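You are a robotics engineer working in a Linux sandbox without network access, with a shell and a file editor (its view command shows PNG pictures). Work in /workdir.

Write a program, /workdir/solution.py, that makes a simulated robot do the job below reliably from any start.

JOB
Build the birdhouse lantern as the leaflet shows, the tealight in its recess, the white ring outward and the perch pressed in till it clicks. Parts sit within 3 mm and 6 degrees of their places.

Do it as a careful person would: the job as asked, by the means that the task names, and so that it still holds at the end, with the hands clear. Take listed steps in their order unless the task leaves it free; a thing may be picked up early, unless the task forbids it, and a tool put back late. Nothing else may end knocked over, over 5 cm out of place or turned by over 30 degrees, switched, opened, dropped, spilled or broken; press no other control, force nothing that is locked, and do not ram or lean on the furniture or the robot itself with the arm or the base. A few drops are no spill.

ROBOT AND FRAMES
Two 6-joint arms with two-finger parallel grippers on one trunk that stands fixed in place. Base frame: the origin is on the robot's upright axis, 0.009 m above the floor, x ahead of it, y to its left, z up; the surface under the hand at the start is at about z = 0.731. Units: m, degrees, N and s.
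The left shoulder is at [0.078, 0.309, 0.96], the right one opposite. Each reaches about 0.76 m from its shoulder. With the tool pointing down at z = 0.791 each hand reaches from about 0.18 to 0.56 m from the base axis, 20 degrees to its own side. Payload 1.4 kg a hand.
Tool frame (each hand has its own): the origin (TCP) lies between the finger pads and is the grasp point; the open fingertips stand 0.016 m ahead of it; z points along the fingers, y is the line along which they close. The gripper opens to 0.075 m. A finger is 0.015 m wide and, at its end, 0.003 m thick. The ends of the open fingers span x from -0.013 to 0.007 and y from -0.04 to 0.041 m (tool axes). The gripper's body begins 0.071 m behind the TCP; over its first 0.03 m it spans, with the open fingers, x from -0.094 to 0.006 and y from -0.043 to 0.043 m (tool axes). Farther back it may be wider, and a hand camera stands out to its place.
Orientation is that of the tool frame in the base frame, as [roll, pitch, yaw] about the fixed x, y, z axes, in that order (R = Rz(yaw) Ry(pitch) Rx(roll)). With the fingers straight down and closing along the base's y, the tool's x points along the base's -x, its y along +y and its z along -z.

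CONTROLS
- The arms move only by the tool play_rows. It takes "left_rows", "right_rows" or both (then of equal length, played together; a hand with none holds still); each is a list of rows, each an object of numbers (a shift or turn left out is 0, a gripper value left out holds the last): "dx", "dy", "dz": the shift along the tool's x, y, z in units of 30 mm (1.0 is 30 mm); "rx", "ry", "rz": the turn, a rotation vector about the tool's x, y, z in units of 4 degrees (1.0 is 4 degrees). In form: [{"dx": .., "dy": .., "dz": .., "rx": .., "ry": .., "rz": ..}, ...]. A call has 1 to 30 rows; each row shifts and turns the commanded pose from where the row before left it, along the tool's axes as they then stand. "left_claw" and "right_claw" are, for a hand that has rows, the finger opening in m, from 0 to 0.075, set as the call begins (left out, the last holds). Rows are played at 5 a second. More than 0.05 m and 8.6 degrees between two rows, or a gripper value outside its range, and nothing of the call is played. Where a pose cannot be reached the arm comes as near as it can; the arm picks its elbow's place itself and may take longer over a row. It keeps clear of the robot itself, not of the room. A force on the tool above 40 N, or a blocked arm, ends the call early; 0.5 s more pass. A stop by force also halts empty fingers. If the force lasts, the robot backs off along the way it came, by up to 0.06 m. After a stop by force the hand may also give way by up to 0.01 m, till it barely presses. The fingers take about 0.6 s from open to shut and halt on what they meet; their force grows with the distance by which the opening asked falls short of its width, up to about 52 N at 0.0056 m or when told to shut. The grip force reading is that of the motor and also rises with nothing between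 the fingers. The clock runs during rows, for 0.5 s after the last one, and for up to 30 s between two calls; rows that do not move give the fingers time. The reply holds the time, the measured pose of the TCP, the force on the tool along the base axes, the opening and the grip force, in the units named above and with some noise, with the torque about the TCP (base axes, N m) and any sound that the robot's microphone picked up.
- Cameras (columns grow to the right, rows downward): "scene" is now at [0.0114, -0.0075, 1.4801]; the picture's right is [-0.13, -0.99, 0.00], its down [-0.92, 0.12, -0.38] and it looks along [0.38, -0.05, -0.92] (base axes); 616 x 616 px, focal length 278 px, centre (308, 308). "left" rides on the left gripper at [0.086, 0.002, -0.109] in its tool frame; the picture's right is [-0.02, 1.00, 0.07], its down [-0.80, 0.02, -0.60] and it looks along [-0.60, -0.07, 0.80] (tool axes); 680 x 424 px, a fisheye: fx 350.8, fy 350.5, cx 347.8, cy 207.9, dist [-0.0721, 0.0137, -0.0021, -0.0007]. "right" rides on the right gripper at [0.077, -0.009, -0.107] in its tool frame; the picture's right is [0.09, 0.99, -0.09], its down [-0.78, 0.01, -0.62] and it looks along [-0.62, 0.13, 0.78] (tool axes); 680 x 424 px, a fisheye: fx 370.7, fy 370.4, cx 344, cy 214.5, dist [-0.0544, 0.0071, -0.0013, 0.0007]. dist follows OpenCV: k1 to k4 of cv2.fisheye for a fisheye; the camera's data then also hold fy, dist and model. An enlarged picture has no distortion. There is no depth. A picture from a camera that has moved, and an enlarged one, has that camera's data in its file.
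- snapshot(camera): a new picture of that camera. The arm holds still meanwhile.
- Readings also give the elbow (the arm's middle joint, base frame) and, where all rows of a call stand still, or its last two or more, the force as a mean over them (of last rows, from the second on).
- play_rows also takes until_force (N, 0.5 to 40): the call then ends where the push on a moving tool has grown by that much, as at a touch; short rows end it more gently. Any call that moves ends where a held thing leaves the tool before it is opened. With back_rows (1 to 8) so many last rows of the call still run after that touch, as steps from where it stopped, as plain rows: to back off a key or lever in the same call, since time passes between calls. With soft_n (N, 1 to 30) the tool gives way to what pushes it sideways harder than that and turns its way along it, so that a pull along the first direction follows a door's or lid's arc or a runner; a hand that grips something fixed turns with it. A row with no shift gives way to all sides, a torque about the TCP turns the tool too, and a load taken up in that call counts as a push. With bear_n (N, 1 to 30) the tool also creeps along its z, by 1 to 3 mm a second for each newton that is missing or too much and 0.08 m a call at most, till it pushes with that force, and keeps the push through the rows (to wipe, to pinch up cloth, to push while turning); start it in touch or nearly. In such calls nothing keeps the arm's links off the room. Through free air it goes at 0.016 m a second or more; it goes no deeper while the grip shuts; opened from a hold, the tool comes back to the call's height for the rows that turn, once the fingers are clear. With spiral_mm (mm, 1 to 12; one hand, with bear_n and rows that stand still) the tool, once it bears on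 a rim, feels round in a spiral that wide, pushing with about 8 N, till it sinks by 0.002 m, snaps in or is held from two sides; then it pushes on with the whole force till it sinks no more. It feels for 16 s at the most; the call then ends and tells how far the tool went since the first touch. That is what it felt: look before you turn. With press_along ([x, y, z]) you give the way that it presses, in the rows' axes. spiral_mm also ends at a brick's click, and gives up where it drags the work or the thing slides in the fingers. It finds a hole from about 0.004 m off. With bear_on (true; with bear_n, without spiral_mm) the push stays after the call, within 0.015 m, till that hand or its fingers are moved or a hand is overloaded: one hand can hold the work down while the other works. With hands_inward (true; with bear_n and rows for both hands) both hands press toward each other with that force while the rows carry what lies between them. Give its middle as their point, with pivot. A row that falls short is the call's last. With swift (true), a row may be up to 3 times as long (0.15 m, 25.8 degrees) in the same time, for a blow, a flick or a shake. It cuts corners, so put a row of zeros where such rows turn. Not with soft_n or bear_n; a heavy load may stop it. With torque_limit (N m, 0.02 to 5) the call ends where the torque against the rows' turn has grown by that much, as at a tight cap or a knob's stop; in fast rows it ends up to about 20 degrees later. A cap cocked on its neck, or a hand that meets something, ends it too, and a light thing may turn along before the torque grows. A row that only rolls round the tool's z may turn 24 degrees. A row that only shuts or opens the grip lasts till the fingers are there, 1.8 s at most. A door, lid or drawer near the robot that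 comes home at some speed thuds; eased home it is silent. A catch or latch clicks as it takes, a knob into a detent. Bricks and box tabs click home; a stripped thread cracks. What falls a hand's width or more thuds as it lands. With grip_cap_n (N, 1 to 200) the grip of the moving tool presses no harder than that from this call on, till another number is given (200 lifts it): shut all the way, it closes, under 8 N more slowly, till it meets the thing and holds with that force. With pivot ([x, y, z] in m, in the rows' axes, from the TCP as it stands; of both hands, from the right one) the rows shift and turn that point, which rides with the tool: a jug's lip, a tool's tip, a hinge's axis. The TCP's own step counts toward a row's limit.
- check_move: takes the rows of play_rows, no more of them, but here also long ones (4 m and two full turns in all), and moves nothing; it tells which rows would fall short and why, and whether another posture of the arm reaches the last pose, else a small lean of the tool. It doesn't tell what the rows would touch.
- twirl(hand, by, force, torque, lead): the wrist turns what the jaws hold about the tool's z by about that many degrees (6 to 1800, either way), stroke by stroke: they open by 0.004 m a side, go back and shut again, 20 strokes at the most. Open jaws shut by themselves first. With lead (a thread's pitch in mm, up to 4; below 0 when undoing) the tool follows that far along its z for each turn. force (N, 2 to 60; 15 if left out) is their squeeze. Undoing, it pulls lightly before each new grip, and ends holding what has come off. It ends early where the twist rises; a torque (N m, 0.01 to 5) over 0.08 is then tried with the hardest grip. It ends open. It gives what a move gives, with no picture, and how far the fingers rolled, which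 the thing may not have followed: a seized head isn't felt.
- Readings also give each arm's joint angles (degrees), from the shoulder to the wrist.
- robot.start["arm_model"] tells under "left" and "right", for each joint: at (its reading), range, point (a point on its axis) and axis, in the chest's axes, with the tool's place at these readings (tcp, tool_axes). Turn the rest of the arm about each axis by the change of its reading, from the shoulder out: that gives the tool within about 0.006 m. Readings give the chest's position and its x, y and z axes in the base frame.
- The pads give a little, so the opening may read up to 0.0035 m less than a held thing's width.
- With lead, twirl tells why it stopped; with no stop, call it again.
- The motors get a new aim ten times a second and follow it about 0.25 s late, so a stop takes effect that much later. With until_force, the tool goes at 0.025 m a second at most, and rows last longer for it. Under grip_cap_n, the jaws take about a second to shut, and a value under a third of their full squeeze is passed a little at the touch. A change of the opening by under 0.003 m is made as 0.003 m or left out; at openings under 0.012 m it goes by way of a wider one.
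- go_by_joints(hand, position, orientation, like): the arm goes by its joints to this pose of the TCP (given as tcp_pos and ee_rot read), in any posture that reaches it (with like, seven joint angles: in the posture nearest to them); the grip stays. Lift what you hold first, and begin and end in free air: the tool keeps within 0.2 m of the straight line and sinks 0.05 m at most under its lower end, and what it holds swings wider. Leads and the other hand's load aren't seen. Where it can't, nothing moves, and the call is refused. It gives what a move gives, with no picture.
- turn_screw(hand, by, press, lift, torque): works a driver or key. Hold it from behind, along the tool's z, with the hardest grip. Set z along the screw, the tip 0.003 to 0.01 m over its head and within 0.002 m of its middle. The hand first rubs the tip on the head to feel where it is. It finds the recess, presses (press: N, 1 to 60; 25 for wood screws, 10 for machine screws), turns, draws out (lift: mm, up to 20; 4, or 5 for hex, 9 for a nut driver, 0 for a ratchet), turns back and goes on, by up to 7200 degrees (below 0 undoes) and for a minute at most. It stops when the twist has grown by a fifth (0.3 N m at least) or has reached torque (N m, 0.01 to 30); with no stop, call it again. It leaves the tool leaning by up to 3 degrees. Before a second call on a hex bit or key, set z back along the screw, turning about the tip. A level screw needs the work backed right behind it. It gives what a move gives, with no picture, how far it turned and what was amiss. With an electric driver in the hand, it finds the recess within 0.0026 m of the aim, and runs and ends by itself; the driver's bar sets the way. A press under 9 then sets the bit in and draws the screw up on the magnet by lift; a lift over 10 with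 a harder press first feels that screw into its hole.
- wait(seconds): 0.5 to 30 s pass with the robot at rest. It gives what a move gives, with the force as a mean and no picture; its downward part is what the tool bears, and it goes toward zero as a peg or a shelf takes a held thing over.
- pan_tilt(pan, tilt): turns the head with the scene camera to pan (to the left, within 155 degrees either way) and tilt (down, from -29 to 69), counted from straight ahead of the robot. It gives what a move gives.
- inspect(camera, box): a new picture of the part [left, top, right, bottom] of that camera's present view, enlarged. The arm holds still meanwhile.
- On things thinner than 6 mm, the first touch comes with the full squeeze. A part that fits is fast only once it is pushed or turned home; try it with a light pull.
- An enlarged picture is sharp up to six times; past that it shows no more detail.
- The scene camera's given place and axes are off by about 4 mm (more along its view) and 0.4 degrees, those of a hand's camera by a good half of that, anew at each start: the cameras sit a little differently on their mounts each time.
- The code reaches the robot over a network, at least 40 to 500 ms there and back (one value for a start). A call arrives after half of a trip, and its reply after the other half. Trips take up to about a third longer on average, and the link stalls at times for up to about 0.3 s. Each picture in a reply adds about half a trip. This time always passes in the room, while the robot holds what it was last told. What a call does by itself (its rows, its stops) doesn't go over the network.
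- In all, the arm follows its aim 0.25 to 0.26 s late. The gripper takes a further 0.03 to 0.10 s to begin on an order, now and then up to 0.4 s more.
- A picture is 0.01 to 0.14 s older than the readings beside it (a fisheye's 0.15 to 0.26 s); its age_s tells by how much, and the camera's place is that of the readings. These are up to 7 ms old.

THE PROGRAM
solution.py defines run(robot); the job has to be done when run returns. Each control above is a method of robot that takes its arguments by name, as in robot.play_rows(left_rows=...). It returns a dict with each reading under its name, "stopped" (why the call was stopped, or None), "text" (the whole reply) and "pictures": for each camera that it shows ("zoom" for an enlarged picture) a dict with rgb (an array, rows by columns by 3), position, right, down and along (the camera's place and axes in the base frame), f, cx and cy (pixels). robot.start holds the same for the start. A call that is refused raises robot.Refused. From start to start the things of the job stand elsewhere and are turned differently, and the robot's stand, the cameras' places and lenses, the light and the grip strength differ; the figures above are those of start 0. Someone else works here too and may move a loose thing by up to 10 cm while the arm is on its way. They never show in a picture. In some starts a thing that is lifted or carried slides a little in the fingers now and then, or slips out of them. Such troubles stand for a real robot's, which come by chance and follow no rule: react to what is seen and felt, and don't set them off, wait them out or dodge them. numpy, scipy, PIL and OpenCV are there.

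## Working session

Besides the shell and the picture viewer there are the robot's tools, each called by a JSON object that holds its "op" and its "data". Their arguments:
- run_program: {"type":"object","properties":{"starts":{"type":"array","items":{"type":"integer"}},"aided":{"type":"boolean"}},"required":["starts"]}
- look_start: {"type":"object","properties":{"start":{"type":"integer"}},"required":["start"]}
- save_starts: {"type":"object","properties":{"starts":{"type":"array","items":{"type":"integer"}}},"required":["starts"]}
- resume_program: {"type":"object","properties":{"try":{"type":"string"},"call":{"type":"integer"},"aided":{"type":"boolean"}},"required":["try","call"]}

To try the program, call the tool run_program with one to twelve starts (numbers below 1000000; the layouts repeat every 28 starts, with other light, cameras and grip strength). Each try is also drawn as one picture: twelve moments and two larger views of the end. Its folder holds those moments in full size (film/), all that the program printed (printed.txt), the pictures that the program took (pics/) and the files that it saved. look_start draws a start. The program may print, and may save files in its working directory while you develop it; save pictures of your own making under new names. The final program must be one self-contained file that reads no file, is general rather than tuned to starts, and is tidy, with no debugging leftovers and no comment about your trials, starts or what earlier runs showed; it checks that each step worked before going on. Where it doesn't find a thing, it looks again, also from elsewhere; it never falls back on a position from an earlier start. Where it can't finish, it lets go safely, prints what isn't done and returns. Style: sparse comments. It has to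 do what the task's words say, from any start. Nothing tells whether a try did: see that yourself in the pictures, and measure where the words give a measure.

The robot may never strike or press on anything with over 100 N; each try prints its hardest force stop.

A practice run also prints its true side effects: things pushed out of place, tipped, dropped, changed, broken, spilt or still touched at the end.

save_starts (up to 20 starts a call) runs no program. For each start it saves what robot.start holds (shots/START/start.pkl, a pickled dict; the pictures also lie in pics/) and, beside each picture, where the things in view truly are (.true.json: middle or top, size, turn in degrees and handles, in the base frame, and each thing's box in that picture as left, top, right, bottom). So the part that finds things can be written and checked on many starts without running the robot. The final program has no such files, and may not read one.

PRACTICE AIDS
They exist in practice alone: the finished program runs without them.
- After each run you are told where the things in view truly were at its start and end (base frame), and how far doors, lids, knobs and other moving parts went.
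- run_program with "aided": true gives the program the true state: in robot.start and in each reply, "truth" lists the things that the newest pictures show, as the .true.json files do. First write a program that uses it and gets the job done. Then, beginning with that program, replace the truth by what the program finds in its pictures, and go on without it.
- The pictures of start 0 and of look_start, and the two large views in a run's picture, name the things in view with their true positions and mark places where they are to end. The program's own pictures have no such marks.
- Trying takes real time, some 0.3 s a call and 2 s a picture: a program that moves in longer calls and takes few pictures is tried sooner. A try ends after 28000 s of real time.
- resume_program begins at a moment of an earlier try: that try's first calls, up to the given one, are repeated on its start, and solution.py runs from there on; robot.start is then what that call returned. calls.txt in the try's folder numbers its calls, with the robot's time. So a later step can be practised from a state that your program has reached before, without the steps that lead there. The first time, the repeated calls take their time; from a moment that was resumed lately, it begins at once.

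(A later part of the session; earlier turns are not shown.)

```bash
cd /workdir && cat src/i_job.py
```

```text
# ---------------------------------------------------------------- the job

ORDER = ("tealight", "post", "low wall", "entrance wall", "gable wall", "perch", "roof", "bird")
TIPS = {"post": [(0, 0, -11)], "low wall": [(-34, 0, 0), (34, 0, 0)], "gable wall": [(-42, 0, 0), (42, 0, 0)],
        "entrance wall": [(-42, 0, 0), (42, 0, 0)], "roof": [(0, -42, 53), (0, 42, 53)], "perch": [(7, 0, 0)]}
PECKS = np.array([(0, 0)] * 4 + [(0, 1), (0, -1), (1, 0), (-1, 0), (0, 0), (0, 0), (0, 2), (0, -2)]) * 0.0006
MOST_SETBACKS, MOST_REPEATS, MOST_DRAGS, MOST_PUSH = 30, 6, 10, 31


def squeeze_for(part):
    return 6 if part.kind == "tealight" else 200


def tips_of(part):
    """The points of a part that go into its place first."""
    return np.array(TIPS.get(part.kind, [(0, 0, 0)])) * part.scale / 1000


def alike(A, B, within):
    """Whether two poses agree that closely, with a degree counting as a millimetre."""
    return norm(gap(A, B).reshape(2, 3) * [[1], [0.001 / DEG]]).max() < within


def draggable(part):
    return not (part.parent or part.askew or part.kind in ("post", "bird") and lean_of(part.T) < 45 * DEG)


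def sits_in(part):
    miss = gap(part.home, part.seat)
    return norm(miss[:3]) < 0.0026 and norm(miss[3:] * (1, 1, part.kind != "tealight")) < 6 * DEG


class Job:
    def __init__(self, robot):
        self.site = Site(robot)
        self.planner, self.mishaps = Planner(self.site), (Trouble, robot.Refused, ValueError)
        self.floor, self.front, self.hold, self.drags = None, 0, None, collections.Counter()

    # ---- where things belong

    def seats(self, kind):
        """The places for parts of that kind, each as the group of its equally good seats."""
        front, (wall,), (roof,) = self.front, self.site.all_of("entrance wall"), self.site.all_of("roof")
        parent = {"perch": wall, "bird": roof}.get(kind, self.floor)
        spots = {
            "tealight": [[(0, 0, 10.5, yaw) for yaw in range(0, 360, 45)]],
            "post": [[(x, y, 16, 180 + 90 * k)] for k, (x, y) in enumerate(SOCKETS)],
            "low wall": [[(x, 0, 16, yaw) for yaw in (90, -90)] for x in (50, -50)],
            "entrance wall": [[(0, 42 * front, 16, 90 + 90 * front)]],
            "gable wall": [[(0, -42 * front, 16, yaw) for yaw in (0, 180)]],
            "perch": [[(0, -2, 40, 90)]],
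            "roof": [[(0, 0, 87.3, yaw) for yaw in (0, 180)]],
            "bird": [[(0, 0, 63.8, 0 if wall.T[:3, 0] @ roof.T[:3, 0] > 0 else 180)]],
        }[kind]
        rolls = pose(R=turn(np.arange(0, 360, 60 if kind == "perch" else 360)[:, None] * DEG * X))
        return [[Part(kind, spot(*place, parent.scale) @ roll, parent.scale, parent) for place in group for roll in rolls]
                for group in spots]

    def house(self):
        return self.site.riders(self.floor)

    def loose(self, kind):
        return [part for part in self.site.all_of(kind) if self.floor not in part.chain]

    def free_seats(self, kind):
        return [group for group in self.seats(kind)
                if all(norm(part.origin - group[0].origin) > 0.01 for part in self.house() if part.kind == kind)]

    def next_plan(self, kind):
        loose, free = self.loose(kind), self.free_seats(kind)
        table = self.planner.plans([p for p in loose if p.held] or [p for p in loose if not p.lost] or loose, free)
        matchings = [[row[k] for row, k in zip(table, order)] for order in itertools.permutations(range(len(free)), len(table))]
        return min(min(matchings, key=lambda plans: sum(min(p.cost, 15) for p in plans)), key=lambda p: p.cost)

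    def rehearse(self, front, limit=np.inf):
        """The cost of the last steps with the entrance on that side of the floor, as far as it is under the limit."""
        self.front, total = front, 0
        before = [(part, part.parent, part.seat) for part in self.site.parts]
        for kind in ORDER[3:]:
            if total < limit:
                plan = self.next_plan(kind)
                total += min(plan.cost, STUCK_COST, plan.placing + (8 if draggable(plan.part) else np.inf))
            (part,), seat = self.site.all_of(kind), self.seats(kind)[0][0]
            part.parent, part.seat = seat.parent, seat.seat
        for part, parent, seat in before:
            part.parent, part.seat = parent, seat
        self.front = 0
        return total

    # ---- moving and taking

    def travel(self, arm, T):
        if norm(gap(arm.T, T)) > 0.002:
            if arm.play(self.planner.route(arm, T))["stopped"]:
                raise Trouble(f"the {arm.hand} arm met something on its way")
            arm.aim = nudged(arm.aim, 0.3 * gap(arm.aim, arm.read))

    def make_way(self, arm, focus, stations):
        """Sends the other hand to where it can watch the focus while this one goes through the stations."""
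        self.travel(arm.other, self.planner.lookout(arm.other, focus, np.array([arm.T, *stations])))

    def park(self):
        for arm in sorted(self.site.arms, key=lambda arm: -arm.origin[2]):
            swing, lift = (35, -5) if arm.load else (82, -20)
            self.travel(arm, tool_at(arm.hand, np.array([swing * SIDE[arm.hand], lift, -2 - lift, -20, 0, 0]) * DEG))

    def close_in(self, arm, part):
        """Looks at a part that the arm is about to touch."""
        if part.held:
            seen = self.site.look([part], self.site.arms, False, [part])
        else:
            seen = self.site.look(self.site.riders(part.chain[-1]), [arm], True, [part])
        if seen.get(part, 0) < SEEN:
            self.miss(part, f"the {part.kind} is not where it was")

    def miss(self, part, reason):
        if not part.held:
            part.lose()
        raise Trouble(reason)

    def clasp(self, arm, part, grasps, k, skew):
        """Brings the open fingers round the part and shuts them."""
        def goal(short=0.0):
            T = self.planner.floored(grasps.skewed(part, k, *skew)[0])
            return T @ pose(-Z * short) if held else backed(T, short)

        held, yaw, opening, self.hold = part.held, skew[0], grasps.skewed(part, k, *skew)[1], grasps.T[k]
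        if opening < arm.opening:
            arm.grip(opening)
        self.travel(arm, goal(STANDOFF))
        arm.grip(opening)
        planned = goal()
        self.close_in(arm, part)
        in_reach = alike(arm.T, goal(STANDOFF), 0.025) and min(joint_room(arm.hand, goal(d)) for d in (0, 0.025)) > DEG
        if not in_reach or skew[1] and not alike(planned, goal(), 0.006):
            raise Surprise(f"the {part.kind} has shifted")
        arm.move(goal(0.025))
        self.site.look([part], self.site.arms if held else [arm], False)
        arm.steer(goal())
        if abs(yaw) > 6 * DEG:
            arm.grip(0, 7)
        arm.grip(0, squeeze_for(part))
        if not max(grasps.widths[k] - 0.0045, 0.001) < arm.opening < grasps.widths[k] + 0.004 + 0.03 * abs(yaw):
            self.miss(part, f"the fingers missed the {part.kind}")
        if part.kind in WALLS and not held:
            part.chain[-1].put(skewed(part.chain[-1].T, apply(part.T, grasps.contacts[k]), yaw))

    def take(self, arm, part, grasps, k, skew=(0, 0)):
        self.clasp(arm, part, grasps, k, skew)
        part.lodge(arm, inverse(self.planner.floored(part.T @ self.hold)) @ part.T)

    def fetch(self, plan):
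        """Picks the part up and passes it on as planned. Gives the arm that then holds it."""
        arm, part, grasps = plan.arm, plan.part, plan.grasps
        self.hold = grasps.T[plan.holds[0]]
        if part.parent is not arm:
            places = [part] if plan.meetings else [part, plan.seat]
            self.make_way(arm, entry_of(plan.seat), [place.T @ self.hold for place in places])
            self.take(arm, part, grasps, plan.holds[0], plan.skew)
            arm.move(shifted(arm.T, Z * LIFT), 0.007)
            for seat, *_ in self.seats(part.kind):
                self.draw_back(arm, seat)
            self.check_hold(arm)
        for k, meeting in zip(plan.holds[1:], plan.meetings):
            self.make_way(arm, meeting[:3, 3], [meeting])
            self.travel(arm, meeting)
            self.take(arm.other, part, grasps, k)
            arm.grip(arm.opening + SPARE)
            arm.move(arm.T @ pose(-Z * STANDOFF))
            arm = arm.other
            self.check_hold(arm)
        return arm

    def check_hold(self, arm, setting=()):
        """Finds how the part sits in the hand: by its own camera, or by all of them in a setting of other parts."""
        part = arm.load
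        seen = self.site.look([*setting, part], self.site.arms if setting else [arm], bool(setting), [part])
        if seen.get(part, 1) < SEEN or not alike(inverse(part.seat), self.hold, 0.01):
            raise Surprise(f"the {part.kind} does not sit in the hand as planned")

    # ---- rearranging

    def shove(self, plan):
        """Slides a thing over the bench, gripping it or a part that stands in it."""
        arm, part, root = plan.arm, plan.part, plan.part.chain[-1]
        grip = inverse(root.T) @ part.T @ plan.grasps.T[plan.holds[0]]
        self.make_way(arm, root.middle, slide_way(root.T, plan.seat.T) @ grip)
        self.clasp(arm, part, plan.grasps, plan.holds[0], plan.skew)
        start = arm.T
        for T in slide_way(root.T, plan.seat.T)[1:] @ inverse(root.T) @ start:
            arm.move(T, 0.003)
        root.put(slide_way(root.T, arm.T @ inverse(start) @ root.T)[-1])
        arm.play([nudged(arm.aim, 0.7 * gap(arm.aim, arm.read))])
        arm.grip(arm.opening + SPARE)
        arm.move(backed(arm.T, STANDOFF))
        self.review()

    def rearrange(self, root, burden, bearable):
        """Shoves a thing to where the coming steps are easier. Tells whether it did."""
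        if self.drags[root] >= MOST_DRAGS or any(arm.load for arm in self.site.arms) or burden(np.inf) < bearable:
            return False
        if plan := self.planner.shove(root, burden):
            self.drags[root] += 1
            self.shove(plan)
        return bool(plan)

    def make_room(self, rack, burden):
        """Shoves the house or the roof out of the way that the rack has to go. Tells whether it did."""
        movable = [self.floor, *self.loose("roof")]
        if plan := self.planner.shove(rack, burden, movable):
            points = apply(slide_way(rack.T, plan.seat.T), rack.shape.points * rack.scale)
            thing = min(movable, key=lambda thing: thing.distance(points).min())
            return self.rearrange(thing, lambda _: STUCK_COST * (thing.distance(points).min() < 0.018), 1)
        return False

    def set_down(self, arm, place):
        part = arm.load
        self.make_way(arm, place.origin, [place.T @ self.hold])
        self.travel(arm, shifted(place.T, Z * HOVER) @ inverse(part.seat))
        self.check_hold(arm, [self.floor])
        self.release(arm, place)
        self.close_in(arm, part)

    def release(self, arm, place):
        arm.steer(shifted(place.T, Z * 0.006) @ inverse(arm.load.seat))
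        arm.move(shifted(place.T, -Z * 0.002) @ inverse(arm.load.seat), 0.002)
        arm.load.lodge(None, place.seat)
        arm.grip(arm.opening + SPARE)
        arm.move(backed(arm.T, STANDOFF))

    def lay_aside(self, arm):
        """Lays the arm's load on the bench however it hangs in the fingers."""
        part, place = arm.load, self.planner.free_place(arm)
        above = shifted(place.T, Z * HOVER) @ inverse(part.seat)
        self.make_way(arm, place.origin, [above])
        self.travel(arm, above)
        self.release(arm, place)
        part.lose()

    def drag(self, arm, part, T, shift):
        """Slides a part over the bench by a fingertip on its top."""
        touch = Body(inverse(part.T) @ T, part)
        self.make_way(arm, part.middle, [T, swept(arm.hand, T, shift)])
        arm.grip(0)
        self.travel(arm, shifted(T, Z * HOVER))
        for height in (0.008, 0.002):
            self.close_in(arm, part)
            arm.steer(shifted(touch.T, Z * height))
        lead = lead_for(arm.hand, arm.read, -4 * Z * (part.kind != "tealight")) - np.r_[Z, 0 * Z] * 0.003
        arm.play(nudged(arm.aim, np.linspace(0.2, 1, 5)[:, None] * lead))
        arm.play(swept(arm.hand, arm.aim, np.linspace(0, 1, 30)[:, None] * shift))
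        arm.play(nudged(arm.aim, np.linspace(0.2, 1, 5)[:, None] * gap(arm.aim, shifted(arm.read, Z * HOVER))))
        part.seat = shifted(part.seat, shift)
        self.review()

    def bring_nearer(self, plan):
        """Slides the part to where it is easier to take. Tells whether there was such a place."""
        part, planner = plan.part, self.planner
        if not draggable(part) or plan.cost <= plan.placing + DRAG_COST + 1 or self.drags[part] >= MOST_DRAGS:
            return False
        home, grasps = part.seat, Grasps(part)

        def after(shift, cost):
            part.seat = shifted(home, shift)
            result, part.seat = cost(), home
            return result + 10 * norm(shift)

        def picking():
            return min(planner.picks(arm, part, grasps)[0].min() for arm in self.site.arms)

        best, choice = plan.cost - 1, None
        for shift in sorted(planner.shifts(part), key=lambda shift: after(shift, picking))[:8]:
            cost = DRAG_COST + after(shift, lambda: self.next_plan(part.kind).cost)
            if cost > best + 1:
                break
            for share, more in ((1, 0), (0.5, DRAG_COST)):
                if cost + more < best:
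                    extra, arm, T = planner.drag(part, share * shift)
                    if cost + more + extra / 2 < best:
                        best, choice = cost + more + extra / 2, (arm, part, T, share * shift)
        if choice:
            self.drags[part] += 1
            self.drag(*choice)
        return bool(choice)

    # ---- putting in

    def aim_for(self, seat):
        """Sets a wall's seat between the grooves as the posts truly stand."""
        if seat.kind in WALLS:
            posts = [part for part in self.house() if part.kind == "post"]
            grooves = np.concatenate([post.place([(0.008, 0, 0.08), (0, 0.008, 0.08)]) for post in posts])
            a, b = (grooves[norm(grooves - tip).argmin()] for tip in apply(seat.T, tips_of(seat)))
            seat.put(upright((a + b) / 2 - Z * depth_of(seat), np.arctan2(*(b - a)[1::-1])))

    def watch(self, arm, seat, touching=False):
        """Looks at the house and the held part. Gives how far the part's tips are from their places.

        The perch is mostly hidden at its hole, so it counts as firm in the hand.
        """
        part, firm = arm.load, seat.kind == "perch"
        seen = self.site.look([*self.house(), part], self.site.arms, not touching, [] if firm else [part], touching)
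        self.aim_for(seat)
        misses = apply(part.T, tips_of(part)) - apply(seat.T, tips_of(part))
        self.site.reckon()
        if max(seen.pop(part, 0), firm) < SEEN or max(seen.values(), default=0) < SEEN:
            raise Trouble(f"the {part.kind} or its place is not where it should be")
        if not alike(inverse(part.seat), self.hold, 0.013):
            raise Surprise(f"the {part.kind} has slid in the hand")
        return misses

    def peck(self, arm, seat):
        """Lines the held part up with its place and sets it a little way in, again and again till it goes."""
        part, depth, way = arm.load, depth_of(seat), way_out(seat)
        across = 2 * np.array([np.cross(Z, way), Z]) if part.kind == "perch" else seat.T[:3, :2].T
        dip, drift = min(0.007, 0.8 * depth), np.zeros(3)
        for offset in PECKS:
            aside, tips = offset @ across - drift, apply(part.seat, tips_of(part))
            arm.steer(tool_for(part, seat, depth + 0.005), tips)
            self.watch(arm, seat)
            arm.steer(shifted(tool_for(part, seat, depth + 0.0015), aside), tips, 0.0003, 6)
            inside = shifted(tool_for(part, seat, depth - dip), aside)
            for _ in range(2):
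                if met := arm.move(inside, 0.0012, until_force=7)["stopped"]:
                    arm.ease(*unit(across))
                    arm.move(shifted(arm.T, -way * 0.002), 0.001)
                misses = self.watch(arm, seat, True)
                sunk = depth - (misses @ way).max()
                if sunk > 0.4 * dip:
                    return
                if met or sunk < 0.001:
                    break
                inside = shifted(arm.T, way * (sunk - dip))
            drift = np.clip(0.8 * drift + 0.45 * np.cross(way, np.cross(misses.mean(0), way)), -0.002, 0.002)
            arm.move(shifted(arm.T, way * 0.005), 0.003)
        raise Trouble(f"the {part.kind} does not go in")

    def lower(self, arm, seat, slide):
        """Takes the part down into its place in stages, easing it sideways where it binds."""
        part, depth = arm.load, depth_of(seat)
        self.make_way(arm, entry_of(seat), [tool_for(part, seat, height) for height in (0, depth + HOVER)])
        self.travel(arm, tool_for(part, seat, depth + HOVER))
        self.watch(arm, seat)
        self.peck(arm, seat)
        for height in np.arange(depth - 0.02, slide + 0.008, -0.022):
            arm.ease(seat.T[:3, 1])
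            arm.move(tool_for(part, seat, height), 0.005, until_force=9)
        for _ in range(5):
            arm.move(tool_for(part, seat, slide - 0.0005), 0.003, until_force=9)
            misses = self.watch(arm, seat, True)
            if misses[:, 2].max() < slide + 0.0025:
                return misses
            arm.ease(seat.T[:3, 0], seat.T[:3, 1])
        raise Trouble(f"the {part.kind} sticks")

    def centre_roof(self, arm, seat, misses):
        """Nothing guides the roof along its ridge, so it is slid to the middle: by itself, or by the bird in it."""
        for _ in range(5):
            ridge = self.floor.T[:3, 1]
            off = (misses.mean(0) if seat.kind == "roof" else seat.parent.origin - self.floor.origin) @ ridge
            if abs(off) < 0.001:
                break
            arm.steer(shifted(arm.T, Z * max(0.001 - misses[:, 2].min(), 0) - 0.9 * off * ridge), within=0.0003)
            misses = self.watch(arm, seat, True)

    def back_up(self, arm, seat):
        """Sets the arm's shut fingers against the gable wall, right behind the perch. Gives their place on it."""
        (wall,), way = self.site.all_of("gable wall"), way_out(seat)
        cost, T = self.planner.backing(arm, seat, [*self.site.things, arm.other])
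        if not np.isfinite(cost):
            raise Trouble("the house can't be held from behind")
        back = Body(inverse(wall.T) @ T, wall)
        arm.grip(0)
        self.travel(arm, shifted(back.T, -way * HOVER))
        self.watch(arm.other, seat)
        arm.steer(shifted(back.T, -way * 0.0015))
        return back

    def squeeze(self, arm, seat, back):
        """Lets both hands push harder and harder along the perch's line. Tells whether it clicked."""
        arms, ways = (arm, arm.other), np.outer((-1, 1), way_out(seat))
        for step in range(30):
            if step % 3 == 2:
                self.watch(arm, seat, True)
            errors = np.array([gap(arm.T, tool_for(arm.load, seat, 0)), gap(arm.other.T, back.T)])
            errors[:, :3] -= ways * (errors[:, :3] * ways).sum() / 2
            reply = arm.play(*([nudged(a.aim, 0.7 * error + lead_for(a.hand, a.read, 1.8 * way))]
                               for a, error, way in zip(arms, errors, ways)))
            if "click" in reply["text"] or "snap" in reply["text"]:
                return True
            if reply["stopped"] or (arm.force - arm.other.force) @ ways[1] > 2 * MOST_PUSH:
                break
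        return False

    def press(self, arm, seat):
        """Pushes the perch home while the other hand backs the house."""
        part, depth, way = arm.load, depth_of(seat), way_out(seat)
        shown = shifted(tool_for(part, seat, depth + HOVER), Z * SHOWN)
        self.make_way(arm, (shown @ part.seat)[:3, 3], [shown])
        self.travel(arm, shown)
        self.check_hold(arm, self.house())
        self.travel(arm, tool_for(part, seat, depth + HOVER))
        back = self.back_up(arm.other, seat)
        try:
            self.peck(arm, seat)
            clicked = self.squeeze(arm, seat, back)
        finally:
            arm.play(*(nudged(a.aim, np.linspace(0.1, 1, 10)[:, None] * gap(a.aim, a.read)) for a in (arm, arm.other)))
            arm.other.move(shifted(arm.other.T, -way * HOVER))
        if not clicked:
            raise Trouble("the perch did not click")

    def draw_back(self, arm, seat):
        """Takes a held part that is at its place out of it again."""
        if arm.load:
            way, step = way_out(seat), gap(arm.load.T, drawn_out(seat, depth_of(seat) + HOVER))[:3]
            if step @ way > 0 and norm(np.cross(step, way)) < 0.02:
                arm.move(shifted(arm.T, way * (step @ way)), 0.006)

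    def put_in(self, arm, seat, slide):
        part = arm.load
        try:
            if part.kind == "perch":
                self.press(arm, seat)
            else:
                misses = self.lower(arm, seat, slide)
                if part.kind in ("roof", "bird"):
                    self.centre_roof(arm, seat, misses)
        except Trouble:
            self.draw_back(arm, seat)
            raise
        part.lodge(seat.parent, seat.seat, seat.seat)
        arm.grip(arm.opening + SPARE - 0.003)
        arm.move(backed(arm.T, 0.035))
        for again in (False, True):
            if again:
                part.seat = seat.seat
                self.make_way(arm.other, part.middle, [])
            seen = self.site.look(self.house(), self.site.arms, again, [part])
            if part.kind == "perch" or seen.get(part, 0) > SEEN and all(map(sits_in, part.chain[:-1])):
                return
        self.miss(part, f"the {part.kind} did not stay in its place")

    # ---- searching

    def surveys(self, first):
        """The given survey, then those that the hands' cameras make from above the bench."""
        yield first
        for arm in [arm for arm in self.site.arms if not arm.load]:
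            for swing in (20, -15, -50):
                with contextlib.suppress(Trouble):
                    self.travel(arm, tool_at(arm.hand, np.array([swing * SIDE[arm.hand], 22, -8, -14, 0, 0]) * DEG))
                    yield from self.site.glance(arm)
            self.park()

    def hunt(self, part, scene):
        """Searches for a lost part, first in the scene camera's survey. What has lain still all along can't be it."""
        found = [(FOUND, None)]
        for survey in self.surveys(scene):
            survey.unchanged = functools.partial(scene.same_as, self.site.first_survey) if part.haunts else None
            for batch in survey.sightings(part):
                found = best_first(found + batch)
                if found[0][0] > LIKELY:
                    return found[0][1]
        return found[0][1]

    def review(self):
        """Backs off and finds out how things stand."""
        for arm in self.site.arms:
            if not arm.load and arm.squeezing and arm.opening > 0.001:
                arm.grip(arm.opening + 0.012)
        self.park()
        scene = self.site.recheck()
        for part in [part for part in self.site.parts if part.lost]:
            if match := self.hunt(part, scene):
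                part.lodge(match.parent, match.seat)
                part.askew, part.signs = match.askew, match.signs
                scene.blockers.append(part)

    # ---- the course of the work

    def step(self, kind):
        """Does the next thing that gets a part of this kind nearer to its place."""
        if all(part.lost for part in self.loose(kind)):
            raise Trouble(f"the {kind} is not to be found")
        rack = next((part.parent for part in self.loose(kind) if part.parent and not part.held), None)
        burden = functools.partial(self.planner.burden, rack, kind)
        if rack and self.rearrange(rack, burden, ASTRAY_COST if self.drags[rack] else 7):
            return
        if kind == "entrance wall" and not self.front:
            if self.rearrange(self.floor, lambda limit: min(self.rehearse(front, limit) for front in (1, -1)), 24):
                return
            self.front = min((1, -1), key=self.rehearse)
        plan = self.next_plan(kind)
        if self.bring_nearer(plan):
            return
        if not np.isfinite(plan.cost):
            if plan.part.held:
                self.lay_aside(plan.part.parent)
            elif rack and self.make_room(rack, burden):
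                return
            raise Trouble(f"there is no way to take the {kind} to its place")
        try:
            arm = self.fetch(plan)
            if plan.seat.parent:
                self.put_in(arm, plan.seat, plan.slide)
                self.planner.flops.clear()
            else:
                self.set_down(arm, plan.seat)
        except Trouble as trouble:
            if not isinstance(trouble, Surprise):
                self.planner.flops.append(self.hold)
            raise

    def undone(self):
        return [kind for kind in ORDER if not self.floor or self.loose(kind)]

    def prepare(self):
        self.park()
        self.site.find_kit()
        self.floor = self.site.parts[0]
        for arm in self.site.arms:
            self.site.calibrate(arm)

    def build(self):
        setbacks, sure = collections.Counter(), not any(part.lost for part in self.site.parts)
        while self.undone() or not sure:
            try:
                if sure:
                    self.step(self.undone()[0])
                    sure = bool(self.undone())
                else:
                    self.review()
                    sure = True
            except self.mishaps as mishap:
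                print("Setback:", mishap)
                setbacks[str(mishap)] += 1
                if setbacks[str(mishap)] > MOST_REPEATS or setbacks.total() > MOST_SETBACKS:
                    raise
                sure = isinstance(mishap, Surprise)

    def stand_down(self):
        """Empties the hands and takes them clear of the bench."""
        for arm in self.site.arms:
            with contextlib.suppress(*self.mishaps):
                if arm.load:
                    self.lay_aside(arm)
                elif arm.squeezing:
                    arm.grip(arm.opening + 0.012)
        with contextlib.suppress(*self.mishaps):
            self.park()


def run(robot):
    job = Job(robot)
    try:
        job.prepare()
        job.build()
    except job.mishaps as mishap:
        print("Giving up:", mishap)
    finally:
        job.stand_down()
    print("Not in place: " + ", ".join(job.undone()) if job.undone() else "The lantern is built.")
```

```bash
cd /workdir && cat src/f_find.py src/g_site.py
```

```text
# ---------------------------------------------------------------- finding things on the bench

# the colour by which a thing is spotted, and the width of that patch (m)
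PATCHES = {"floor": ("brown", 0.12), "roof": ("red", 0.12), "bird": ("blue", 0.022), "perch": ("red", 0.015),
           "tealight": ("white", 0.034), "gable wall": ("green", 0.06), "entrance wall": ("yellow", 0.06),
           "low wall": ("teal", 0.06)}
FLAT = [(90, 0, 0), (-90, 0, 0)]
RESTS = {"tealight": [(0, 0, 0), (90, 0, 0), (137, 0, 0)], "roof": [(0, 0, 0), *FLAT, (0, 135, 0), (0, -135, 0)],
         "post": [*FLAT, (0, 0, 0), (180, 0, 0)], "bird": [(0, 0, 0), *FLAT], "perch": [(0, 0, 0)]} | dict.fromkeys(WALLS, FLAT[:1])
HALF_TURN = np.diag([-1.0, -1, 1, 1])
FINE = (2, 1.2, 0.7, 0.4)
FOUND, LIKELY, SURE = 0.48, 0.6, 0.7


def overhead(views, f=700):
    """Joins pictures of the scene camera into one that looks straight down."""
    right = unit(views[0].T[:3, 0] * (1, 1, 0))
    R, size = np.column_stack([right, np.cross(-Z, right), -Z]), (int(1.8 * f), int(1.25 * f))
    centre, rgb = (size[0] / 2, size[1] + 0.12 * f), np.zeros((*size[::-1], 3), np.uint8)

    def lens(focal, middle):
        return np.array([[focal, 0, middle[0]], [0, focal, middle[1]], [0, 0, 1]])

    for view in views:
        H = lens(f, centre) @ R.T @ view.T[:3, :3] @ np.linalg.inv(lens(view.f[0], view.centre))
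        cv2.warpPerspective(view.rgb, H, size, rgb, borderMode=cv2.BORDER_TRANSPARENT)
    return View(rgb, pose(views[0].origin, R), f, centre)


def likeness(tracks):
    """How well fitted tracks agree with their pictures in edges and in colour, from 0 to 1."""
    tracks = [t for t in tracks if len(t.edges)]
    total = sum(t.extent for t in tracks)
    return sum(t.support * (0.4 + 0.6 * t.paint()) * t.extent for t in tracks) / (total + 0.005)


def spread_of(part, sigmas):
    """A doubt along the part's own axes if it has a seat, and along those of the bench if it lies free."""
    return part.doubt(sigmas, None if part.parent else pose(part.middle))


def best_first(scored):
    return sorted(scored, key=lambda entry: -entry[0])


def surest(scored, name):
    if not scored or best_first(scored)[0][0] < FOUND:
        raise Trouble(f"the {name} is not in sight")
    return best_first(scored)[0][1:]


def on_face(leaflet, across=range(-200, 201, 20), up=range(20, 301, 20)):
    return leaflet.place(grid(across, up, [0]) @ LEAFLET_FACE / 1000)


def colours_at(view, points):
    return sample(view.rgb, view.project(points)[None])[0]


def print_marks(view, leaflet):
    """How much a leaflet's face looks like paper with a bold title, from 0 to 1."""
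    paper = np.median(colours_at(view, on_face(leaflet)), 0) + 1
    rim = np.mean(norm(colours_at(view, on_face(leaflet, up=(14, 150, 286))) / paper - 1) < 0.25)
    title = colours_at(view, on_face(leaflet, range(-200, 0, 2), (298, 303, 308))).reshape(5, -1, 3)
    ink = np.median((title.max(-1) < 0.72 * paper.max()).mean(1))
    return min(ink / 0.25, (1 - ink) / 0.2, 1) * min(rim / 0.7, 1) * (paper.min() > 0.68 * paper.max())


def find_leaflets(view, level, shown):
    """The leaflets, which stand side by side. They hide neither each other nor the things that are shown."""
    found, leaflets = [], []
    for u, v, swing in grid(np.linspace(0.06, 0.94, 9), np.linspace(0.3, 0.55, 4), (-45, -15, 15, 45)):
        foot = view.on_level(view.size * (u, v), level)
        part = Part("leaflet", upright(foot, np.arctan2(foot[1], foot[0]) + (swing - 90) * DEG))
        found.append((search(view, [part], part, part.doubt([40, 40, 20, 0, 0, 7]), (), 60), part))
    found = [(search(view, [p], p, p.doubt([12, 12, 20, 0, 0, 3]), (), 130) * print_marks(view, p), p)
             for _, p in best_first(found)[:60]]
    for score, part in best_first(found):
        part.rescale((view.origin[2] - level) / (view.origin[2] - part.origin[2]), view.origin)
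        apart = all(abs(p.local(part.origin)[0]) > 0.44 for p in leaflets) and norm(part.origin[:2]) > 0.5
        marks = np.concatenate([(p.middle + 4 * p.corners) / 5 for p in shown] + [on_face(p) for p in leaflets])
        plain = view.sees(part.middle) and not part.hides(marks, view.origin).any()
        if score > 0.26 and apart and plain:
            leaflets.append(part)
    return leaflets


def resting(kind, scale):
    """The poses in which a part can lie on the bench, the usual one first."""
    R = turn(np.array(RESTS[kind]) * DEG)
    ends = SHAPES[kind].edges[:, 0] + np.array([1, -1])[:, None, None] * SHAPES[kind].edges[:, 1]
    return pose(-(ends.reshape(-1, 3) @ R[:, 2].T).min(0)[:, None] * Z * scale, R)


def in_sight(view, points, blockers):
    hidden = np.any([blocker.hides(points.reshape(-1, 3), view.origin) for blocker in blockers], 0)
    return view.sees(points) & ~hidden.reshape(points.shape[:-1])


def face_ring(wall, views, blockers):
    """Turns the entrance wall round if the pictures so far show its white ring on the other face. Tells whether it did."""
    for view in views:
        facing = -unit(wall.local(view.origin) - Z * 0.072)[1]
        band, paint = (wall.place(np.c_[ring(size, (0, 72)), np.full(24, 2.6 * np.sign(facing))] @ SIDEWAYS / 1000)
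                       for size in (35, 52))
        shown = in_sight(view, band, blockers) & view.sees(paint)
        band, paint = (sample(view.rgb, view.project(points)[None]) for points in (band, paint))
        shown &= paint_map(paint, "yellow")[0] > 0.5
        pale = band[0].min(1) / (band[0].max(1) + 1.0) - paint[0].min(1) / (paint[0].max(1) + 1.0)
        weight = facing * abs(facing) * (abs(facing) * view.density(wall.middle) > 300)
        wall.signs = wall.signs - Y * weight * np.where(pale > 0.2, 1, -1)[shown].sum()
    if wrong := wall.signs[1] > 0.15:
        wall.seat, wall.signs = wall.seat @ HALF_TURN, -wall.signs
    return wrong


def face_grooves(post, views, blockers):
    """Turns a post by quarters till its grooves are where the pictures so far show them. Tells whether it did."""
    across = np.array([-6.2, 6.2, -1.6, -0.8, 0, 0.8, 1.6])[:, None]
    for view, face in itertools.product(views, (X, Y, -X, -Y)):
        stripe = np.linspace(6 * Z, 74 * Z, 12) + 10.3 * face
        notch = np.linspace(7 * face, 8.6 * face, 3) + 80.3 * Z
        for line, normal in ((stripe, face), (notch, Z)):
            facing = unit(post.local(view.origin) - line[1] / 1000) @ normal
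            if facing > max(0.25, 500 / view.density(post.middle)):
                points = post.place((line[:, None] + across * np.cross(Z, face)) / 1000)
                colours = sample(view.rgb, view.project(points))[in_sight(view, points, blockers).all(1)] + 8.0
                contrast = abs(np.log(colours[:, 2:, None] / colours[:, None, :2])).mean(-1).min(-1).max(-1)
                post.signs = post.signs + face * np.clip(contrast / 0.24 - 1, -1, 1).sum()
    turns = turn(np.arange(4)[:, None] * Z * np.pi / 2)
    k = (turns @ (X + Y) @ post.signs + (2, 0, 0, 0)).argmax()
    post.seat, post.signs = post.seat @ pose(R=turns[k]), post.signs @ turns[k]
    return k > 0


FACINGS = {"post": face_grooves, "entrance wall": face_ring}


class Clutter:
    """The brightly painted pieces of other kits that a survey shows, taken as low lumps."""

    def __init__(self, survey):
        view, self.top = survey.map.shrunk(0.25), survey.level + 0.034
        painted = paint_map(view.rgb, "red") + paint_map(view.rgb, "teal") > 0.9
        points = view.on_level(np.argwhere(painted)[:, ::-1], survey.level + 0.015)
        for blocker, offset in itertools.product(survey.blockers, np.c_[ring(0.02, sides=5), np.full(5, -0.014)]):
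            points = points[~blocker.hides(points + offset, view.origin) & (blocker.distance(points) > 0.015)]
        self.tree = KDTree(points[:, :2])

    def distance(self, points):
        found = points[..., 2] - self.top
        low = found < 0.03
        found[low] = np.maximum(found[low], self.tree.query(points[low, :2], distance_upper_bound=0.07)[0] - 0.004)
        return found


class Survey:
    """A map of the bench and sharper tiles of it, all seen from one point, in which things are found."""

    def __init__(self, whole, tiles, level, blockers, unchanged=None):
        self.map, self.tiles, self.level, self.blockers, self.unchanged = whole, tiles, level, list(blockers), unchanged

    def same_as(self, other, part):
        """Whether the other survey shows the same as this one where the part would be."""
        points = 0.8 * part.place(part.shape.points) + 0.2 * part.middle
        now, then = (sample(survey.map.colours, survey.map.project(points)[None])[0] for survey in (self, other))
        return np.mean((norm(now - then) < 14) & in_sight(self.map, points, self.blockers)) > 0.7

    def refine(self, part, sigmas, others=(), riders=()):
        group = [part, *riders]
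        tracks = [Track(tile, member, [*group, *others, *self.blockers]) for tile in self.tiles for member in group]
        fit(tracks, {part: spread_of(part, sigmas)}, FINE)
        return likeness(tracks)

    def match(self, part, sigmas, riders=()):
        """Fits a thing, with what rides on it, from within these spreads. Gives their likeness."""
        search(self.map, [part, *riders], part, spread_of(part, sigmas), [part, *riders, *self.blockers], 90)
        return self.refine(part, np.minimum(sigmas, 3), (), riders)

    def openness(self, part):
        """A factor that is below 1 for a match that would be mostly hidden."""
        shown = sum(Track(tile, part, [part, *self.blockers]).extent for tile in self.tiles)
        return min(1.5 * shown / max(Track(self.map, part, [part]).extent, 2 * norm(part.shape.high - part.shape.low)), 1)

    def seeds(self, part):
        """Shifts that would put the part on each patch of its colour, and their spread (mm)."""
        if part.kind in PATCHES:
            (colour, width), chart = PATCHES[part.kind], chart_of(self.map, 0.5)
            uv = 2 * chart.patches(colour, width * chart.view.f[0] / (self.map.origin[2] - self.level))
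            mark, spread = part.place(part.shape.edges[part.shape.colours == colour, 0].mean(0)), 6 + 150 * width
            count = 120 if colour == "white" else 14
        else:
            uv = grid(*(np.arange(60, n, 120) for n in self.map.size))
            mark, spread, count = part.middle, 25, len(uv)
        spots = self.map.on_level(uv, mark[2])
        near = np.min([norm((spots - arm_base(hand))[:, :2]) for hand in HANDS], 0) < 0.8
        return spots[near & in_sight(self.map, spots + Z * 0.02, self.blockers)][:count] - mark, spread

    def distinct(self, found, count=8):
        kept = []
        for _, part in best_first(found):
            if len(kept) < count and all(norm(part.corners - p.corners).max() > 0.006 for p in kept):
                if not (self.unchanged and self.unchanged(part)):
                    kept.append(part)
        return kept

    def rate(self, part, sigmas):
        score = self.refine(part, sigmas)
        if part.kind in FACINGS and FACINGS[part.kind](part, self.tiles, [part, *self.blockers]):
            score = self.refine(part, sigmas)
        return score * self.openness(part), part

    def find(self, kind, scale, rests=(np.eye(4),), rise=0):
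        """Matches for a thing of that kind in one of these resting poses, each with its likeness, the best first."""
        found = []
        for rest, yaw in [(T, yaw) for T in rests for yaw in range(0, 360 if lean_of(T) else SYMMETRY.get(kind, 360), 30)]:
            model = Part(kind, upright(Z * self.level, yaw * DEG) @ rest, scale)
            shifts, spread = self.seeds(model)
            for shift in shifts:
                part = model.at(shifted(model.T, shift))
                found.append((search(self.map, [part], part, spread_of(part, [spread, spread, rise, 0, 0, 7]), [part], 70), part))
        return best_first(self.rate(part, [3, 3, rise, 0, 0, 4]) for part in self.distinct(found))

    def settle(self, part):
        """Moves a match along the line of sight till it rests on the bench or on something there."""
        shifts = np.arange(0.08, -0.25, -0.002)[:, None] * unit(part.middle - self.map.origin)
        points = part.place(part.shape.points) + shifts[:, None]
        gaps = np.min([points[..., 2] - self.level] + [b.distance(points) + 0.002 for b in self.blockers], (0, 2))
        part.put(shifted(part.T, shifts[(gaps > -0.001).argmax()]))

    def gap_around(self, part):
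        return min(blocker.distance(part.place(part.shape.points)).min() for blocker in self.blockers)

    def find_askew(self, near):
        """Matches that lean on something, about where this one is."""
        found, centre, reach = [], near.shape.corners.mean(0) * near.scale, 130 * norm(near.shape.high - near.shape.low)
        for R in Rotation.random(400, 0).as_matrix():
            part = near.at(pose(near.middle - R @ centre, R))
            found.append((search(self.map, [part], part, spread_of(part, [reach, reach, 0, 9, 9, 9]), [part], 36), part))
        matches = self.distinct(found, 16)
        for part in matches:
            part.askew = True
            for sigmas in ([4, 4, 4, 5, 5, 5], [2, 2, 2, 2, 2, 2]):
                self.settle(part)
                self.match(part, sigmas)
            self.settle(part)
        return [(self.rate(part, [1, 1, 1, 2, 2, 2])[0] - 0.06, part) for part in matches if self.gap_around(part) < 0.005]

    def sightings(self, part):
        """Batches of matches for a lost part: in its rack or old place, resting on the bench, and lying anyhow."""
        for haunt in part.haunts:
            match = Part(part.kind, haunt.seat, part.scale, haunt.parent)
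            sigmas = [4, 0.3, 0, 4, 0, 0.5] if haunt.parent and part.kind in WALLS else [2, 2, 0, 0, 0, 4]
            if haunt.parent and haunt.chain[-1].kind == "floor":
                match, sigmas = part.at(haunt.T), [4, 4, 8, 4, 4, 4]
                match.askew = True
            self.match(match, sigmas)
            yield [self.rate(match, np.minimum(sigmas, 1))]
        level, fallen = self.find(part.kind, part.scale, resting(part.kind, part.scale)), part.middle[2] < self.level
        for k, (score, match) in enumerate(level):
            if all(norm(match.middle - other.middle) > 0.05 for _, other in level[:k]):
                doubtful = (fallen or score < LIKELY) and self.gap_around(match) < 0.015
                yield [(score, match)] + (self.find_askew(match) if doubtful else [])

    def follow(self, root, riders):
        """Whether a thing is seen where it was. A rack or the floor is followed up to a hand's length."""
        home, trials = root.seat, [(FOUND, root.seat)]
        for spread, swing, yaw in [(3, 2, 0)] + [(40, 10, yaw) for yaw in (0, 40, -40) if root.kind not in RESTS]:
            if best_first(trials)[0][0] < SURE:
                root.seat = home @ upright(0 * Z, yaw * DEG)
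                trials.append((self.match(root, [spread, spread, 0, 0, 0, swing], riders), root.seat))
        score, root.seat = best_first(trials)[0]
        return score > FOUND

    def post_rack(self, scale):
        """The rack and its posts, each turned as its grooves show."""
        found = []
        for (_, match), yaw in itertools.product(self.find("post rack", scale), (0, np.pi)):
            rack = match.at(match.T @ upright(0 * Z, yaw))
            posts = [Part("post", spot(x, y, 16, 0, scale), scale, rack) for x, y in RACK_SOCKETS]
            found.append((np.mean([self.refine(post, [1, 1, 0, 0, 0, 4], [rack, *posts]) for post in posts]), rack, posts))
        rack, posts = surest(found, "post rack")
        for post in posts:
            face_grooves(post, self.tiles, [rack, *posts, *self.blockers])
            self.refine(post, [0.5, 0.5, 0.5, 0, 0, 3], [rack, *posts])
        return [rack, *posts]

    def wall_rack(self, scale):
        """The rack and its walls, the entrance wall turned as its white ring shows."""
        found = []
        for (_, gable), (x, y) in itertools.product(self.find("gable wall", scale, [pose(Z * 0.005)])[:2], RACK_SLOTS):
            rack = Part("wall rack", gable.T @ inverse(spot(x, y, 5, 0, scale)), scale)
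            order = (("gable wall", x, y), ("entrance wall", -x, y), ("low wall", x, -y), ("low wall", -x, -y))
            parts = [rack] + [Part(kind, spot(a, b, 5, 0, scale), scale, rack) for kind, a, b in order]
            found.append((search(self.map, parts, rack, rack.doubt([8, 8, 0, 0, 0, 4], gable.T), parts, 130), parts))
        for _, parts in best_first(found)[:1]:
            self.refine(parts[0], [3, 3, 0, 0, 0, 2], parts)
            for wall in parts[1:]:
                search(self.map, [wall], wall, wall.doubt([4, 0.3, 0, 3, 0, 0.5]), parts)
            found = [(np.mean([self.refine(wall, [2, 0.4, 0, 2, 0, 0.7], parts) for wall in parts[1:]]), parts)]
        (parts,) = surest(found, "wall rack")
        face_ring(parts[2], self.tiles, parts)
        return parts

    def kit(self, wide):
        """All of the kit, the floor first, and the leaflets. A loose part that isn't found counts as lost."""
        eye, (floor,) = self.map.origin, surest(self.find("floor", 1.0, rise=35), "floor")
        floor.rescale((eye[2] - self.level) / (eye[2] - floor.origin[2]), eye)
        parts = [floor, *self.wall_rack(floor.scale)]
        leaflets = find_leaflets(wide, self.level, parts)
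        self.blockers += parts + leaflets
        parts += self.post_rack(floor.scale)
        self.blockers += parts[-5:]
        for kind in ("roof", "bird", "perch", "tealight"):
            matches = self.find(kind, floor.scale, resting(kind, floor.scale)[:1])
            score, part = matches[0] if matches else (0, Part(kind, np.eye(4), floor.scale))
            part.lost = score < FOUND
            parts.append(part)
            self.blockers.append(part)
        return parts, leaflets


# ---------------------------------------------------------------- keeping track of the bench

SEEN, GONE = 0.42, 0.3


def leeway(part, factor=1.0):
    """How far a part may have strayed since it was last seen, as a covariance."""
    if part.held:
        return part.doubt([3, 0.4, 3, 0.9, 3.6, 0.9] if factor > 1 else [0.05] * 6, part.parent.T)
    if part.parent is None:
        swing = 0.08 / norm(part.shape.high - part.shape.low)
        return spread_of(part, np.array([1.5, 1.5, 2, *[0.6 + swing] * 3] if part.askew else [1, 1, 0, 0, 0, swing]) * factor)
    sigmas = {"post": (0.3, 0.3, 0.05, 0.25, 0.25, 2), "tealight": (0.5, 0.5, 0.1, 0.1, 0.1, 0),
              "bird": (0.3, 0.3, 0.2, 1, 1, 2), "perch": (0.3, 0.2, 0.2, 2, 1, 1), "roof": (0.6, 1, 0.4, 0.3, 0.5, 0.7)}
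    return part.doubt(np.array(sigmas.get(part.kind, (0.8, 0.3, 0.1, 0.7, 0.1, 0.4))) * factor)


class Site:
    """The robot and what it knows of the bench."""

    def __init__(self, robot):
        self.robot, self.head = robot, View.of(robot.start["pictures"]["scene"])
        self.errors = Errors(self.head.origin)
        self.arms = tuple(Arm(hand, robot, self.errors) for hand in HANDS)
        self.arms[0].other, self.arms[1].other = self.arms[::-1]
        self.level, self.scale = 0.74, 1.0
        self.parts, self.plate, self.leaflets, self.clutter = [], Part("plate", np.eye(4)), [], []
        self.first_survey, self.first_places = None, {}

    @property
    def things(self):
        return [*self.parts, *self.leaflets, self.plate]

    @property
    def standing(self):
        return [thing for thing in self.things if not thing.held]

    def all_of(self, kind):
        return [part for part in self.parts if part.kind == kind]

    def riders(self, body):
        return [part for part in self.parts if body in part.chain]

    def on_bench(self, points):
        """Whether the points lie over the stretch of the bench that the kit was spread on."""
        corners = np.concatenate([part.corners for part in self.first_places.values()])
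        return Delaunay((corners[:, None, :2] + ring(0.03, sides=4)).reshape(-1, 2)).find_simplex(points[..., :2]) >= 0

    def rescale(self, factor):
        eye = self.head.origin
        for part in (*self.parts, *self.leaflets, *self.first_places.values()):
            if part.held:
                part.put(shifted(part.T, (part.origin - part.parent.lens.origin) * (factor - 1)))
                part.scale *= factor
            else:
                part.rescale(factor, eye)
        self.level, self.scale = eye[2] + (self.level - eye[2]) * factor, self.scale * factor

    def enlarge(self, arm, box):
        """An enlarged picture from the arm's camera, or with no arm from the scene camera."""
        picture = self.robot.inspect(camera=arm.hand if arm else "scene", box=[int(v) for v in box])["pictures"]["zoom"]
        return arm.mounted(picture) if arm else View.of(picture)

    def picture(self, arm, points, focus=()):
        """An enlarged picture of the points, as far as they are near those of the focus."""
        lens = arm.lens if arm else self.head
        uv = np.clip(lens.project(points), 0, lens.size)
        if len(focus):
            inner = lens.project(focus)
            uv = np.clip(uv, inner.min(0) - 90, inner.max(0) + 90)
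        half = np.clip(np.ptp(uv, axis=0).max() / 2 + (36 if arm else 7), lens.size[0] / 12, lens.size[1] / 2)
        middle = np.clip((uv.min(0) + uv.max(0)) / 2, half, lens.size - half)
        return self.enlarge(arm, np.r_[middle - half, middle + half])

    def calibrate(self, arm):
        """Finds how the hand's camera truly sits, from its view of the fingers."""
        tracks = []
        for opening in (0.02, WIDE_OPEN):
            arm.grip(opening)
            view = self.picture(arm, apply(arm.T, grid([0], (-0.05, 0.05), (-0.01, 0.02))))
            view = View(np.uint8(np.sqrt(view.rgb * 255.0)), view.seat, view.f, view.centre, None, view.parent)
            tracks += [Track(view, part, [part]) for part in hand_parts(arm.opening, arm)[:2]]
        fit(tracks, {arm.mount: arm.mount.doubt([2, 2, 3, 0.25, 0.25, 0.25], arm.lens.T)}, (2, 2, 1.5, 1, 0.6, 0.3, 0.2))

    def tracks(self, view, parts):
        blockers = [*self.things, *self.arms]
        return [t for part in parts if len((t := Track(view, part, blockers)).edges)]

    def look(self, parts, arms, scene=True, unsure=(), touching=False):
        """Fits the parts and the arms' poses to new pictures. Gives each part's likeness, if it is in sight.

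        The parts in unsure are searched for some millimetres around; the others show where the cameras are.
        The poses of arms that are touching something hold only till they are next reckoned.
        """
        views = []
        for arm in [None] * scene + list(arms):
            tracks = self.tracks(arm.lens if arm else self.head, parts)
            if sum(t.extent for t in tracks) > (0.02 if arm else 0.07):
                points = [t.part.place(t.edges[:, 0]) for t in tracks]
                focus = [p for t, own in zip(tracks, points) if t.part in unsure for p in own]
                views.append(self.picture(arm, np.concatenate(points), focus))
        return self.study(views, parts, unsure, touching)

    def reckon(self):
        for arm in self.arms:
            arm.reckon()

    def study(self, views, parts, unsure, touching=False):
        for part in parts:
            if part.home is not None:
                part.seat = nudged(part.home, gap(part.home, part.seat) / 2)
        before = self.errors.expect(self.arms)
        play = block_diag(*(arm.backlash() * (touching and arm.squeezing) for arm in self.arms))
        doubts = {self.arms: before + play} | {part: leeway(part, 3 if part in unsure else 1) for part in parts}
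        focus = pose(np.mean([part.middle for part in parts], 0))
        doubts |= {view: view.doubt([0.2, 0.2, 2, 0.3, 0.3, 0], focus) for view in views if not view.parent}
        homes = {body: body.seat for body in (*self.arms, *parts, *views)}
        views = [view for view in views if self.register(view, parts, unsure, doubts, homes)]
        for part in unsure:
            self.seek(part, views, doubts[part])
            homes[part] = part.seat
        tracks = [t for view in views for t in self.tracks(view, parts)]
        after = fit(tracks, doubts, (1.2, 0.7, 0.4, 0.3), homes)[:12, :12]
        likenesses = {part: max(likeness([t]) for t in own) for part in parts
                      if (own := [t for t in tracks if t.part is part and t.extent > 0.02])}
        if not touching:
            self.errors.learn(self.arms, before, after)
            self.rescale(self.errors.take_scale())
            self.reckon()
        for part in parts:
            if part.kind in FACINGS and part.home is None and FACINGS[part.kind](part, views, [*self.things, *self.arms]):
                raise Surprise(f"the {part.kind} faces another way")
        return likenesses

    def register(self, view, parts, unsure, doubts, homes):
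        """Lines a picture up with the parts that stand still in it. Tells whether it can be used."""
        arm = view.chain[-1] if view.parent else None
        outside = [p for p in parts if arm not in p.chain and (arm or not p.held)]
        anchors = [p for p in outside if p not in unsure] or [p for p in outside if not p.askew]
        if not anchors:
            return True
        body = arm or anchors[0].chain[-1]
        doubt = body.doubt([2, 2, 0, 0, 0, 1], pose(anchors[0].middle))
        if arm:
            k = 6 * self.arms.index(arm)
            doubt = doubt + doubts[self.arms][k:k + 6, k:k + 6]
        for factor in (1, 4):
            search(view, anchors, body, doubt * factor, [*self.things, *self.arms])
            tracks = self.tracks(view, anchors)
            fit(tracks, {body: doubt * factor}, (2, 1.2, 0.7), homes)
            if likeness(tracks) > SEEN:
                return True
            body.seat = homes[body]
        return False

    def seek(self, part, views, doubt):
        """Searches each picture for the part and keeps the pose that suits them all best."""
        starts, trials = [(1, 0, part.seat), (12, 0.1, part.seat)], []
        if part.held:
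            starts += [(12, 0.18, pose(Z * 0.008, turn(Y * swivel * DEG)) @ shifted(part.seat, -Z * 0.008))
                       for swivel in (40, -40, 80, -80)]
        for (factor, handicap, home), view in [(starts[0], None), *itertools.product(starts, views)]:
            if factor > 1 and best_first(trials)[0][0] > 0.66:
                break
            part.seat = home
            if view:
                search(view, [part], part, doubt * factor, [*self.things, *self.arms], 100 if factor == 1 else 70)
            tracks = [t for v in views for t in self.tracks(v, [part])]
            fit(tracks, {part: doubt * factor}, (1.5, 0.9, 0.5), {part: home})
            trials.append((likeness(tracks) - handicap, part.seat))
            if all(track.support > 0.87 for track in tracks):
                break
        part.seat = best_first(trials)[0][1]

    def survey(self):
        """New pictures of the whole bench."""
        wide = self.head = View.of(self.robot.snapshot(camera="scene")["pictures"]["scene"])
        corners = wide.centre + grid((-0.6, -0.21, 0.18), (-0.4, -0.01)) * wide.f
        tiles = [self.enlarge(None, np.r_[corner, corner + 0.42 * wide.f]) for corner in corners]
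        return Survey(overhead([wide, *tiles]), tiles, self.level, [*self.leaflets, self.plate, *self.arms])

    def find_kit(self):
        """Finds the parts, with the head turned to either side if need be."""
        pan, tilt = self.robot.start["head pan, tilt"]
        for aside in (14, -14, None):
            survey = self.first_survey = self.survey()
            try:
                self.parts, self.leaflets = survey.kit(self.head)
                break
            except Trouble:
                if aside is None:
                    raise
                self.robot.pan_tilt(pan=pan + aside, tilt=tilt)
        self.clutter, self.scale = [Clutter(survey)], self.parts[0].scale
        self.first_places = {part: part.at(part.T) for part in self.parts if not part.parent and not part.lost}

    def recheck(self):
        """Surveys the bench anew. What has gone from its place counts as lost."""
        survey, seated = self.survey(), []
        for root in [part for part in self.parts if not part.parent and not part.lost]:
            riders = [part for part in self.riders(root) if part is not root]
            if survey.follow(root, riders):
                seated += [part for part in riders if part.kind not in ("tealight", "perch")]
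            elif root.kind in RESTS and survey.openness(root) > 0.5:
                root.lose()
                continue
            survey.blockers += [root, *riders]
        for part in seated:
            probe = copy.copy(part)
            if survey.openness(probe) > 0.7 and survey.match(probe, [3, 1, 1, 3, 1, 3]) < GONE:
                survey.blockers.remove(part)
                part.lose()
        return survey

    def glance(self, arm):
        """Surveys of what the arm's camera sees to either side."""
        blockers, (width, height) = [*(thing for thing in self.things if not thing.lost), *self.arms], arm.lens.size
        views = [self.enlarge(arm, (left, 0, left + 0.9 * height, 0.9 * height)) for left in (0, width - 0.9 * height)]
        return [Survey(view, [view], self.level, blockers) for view in views]
```

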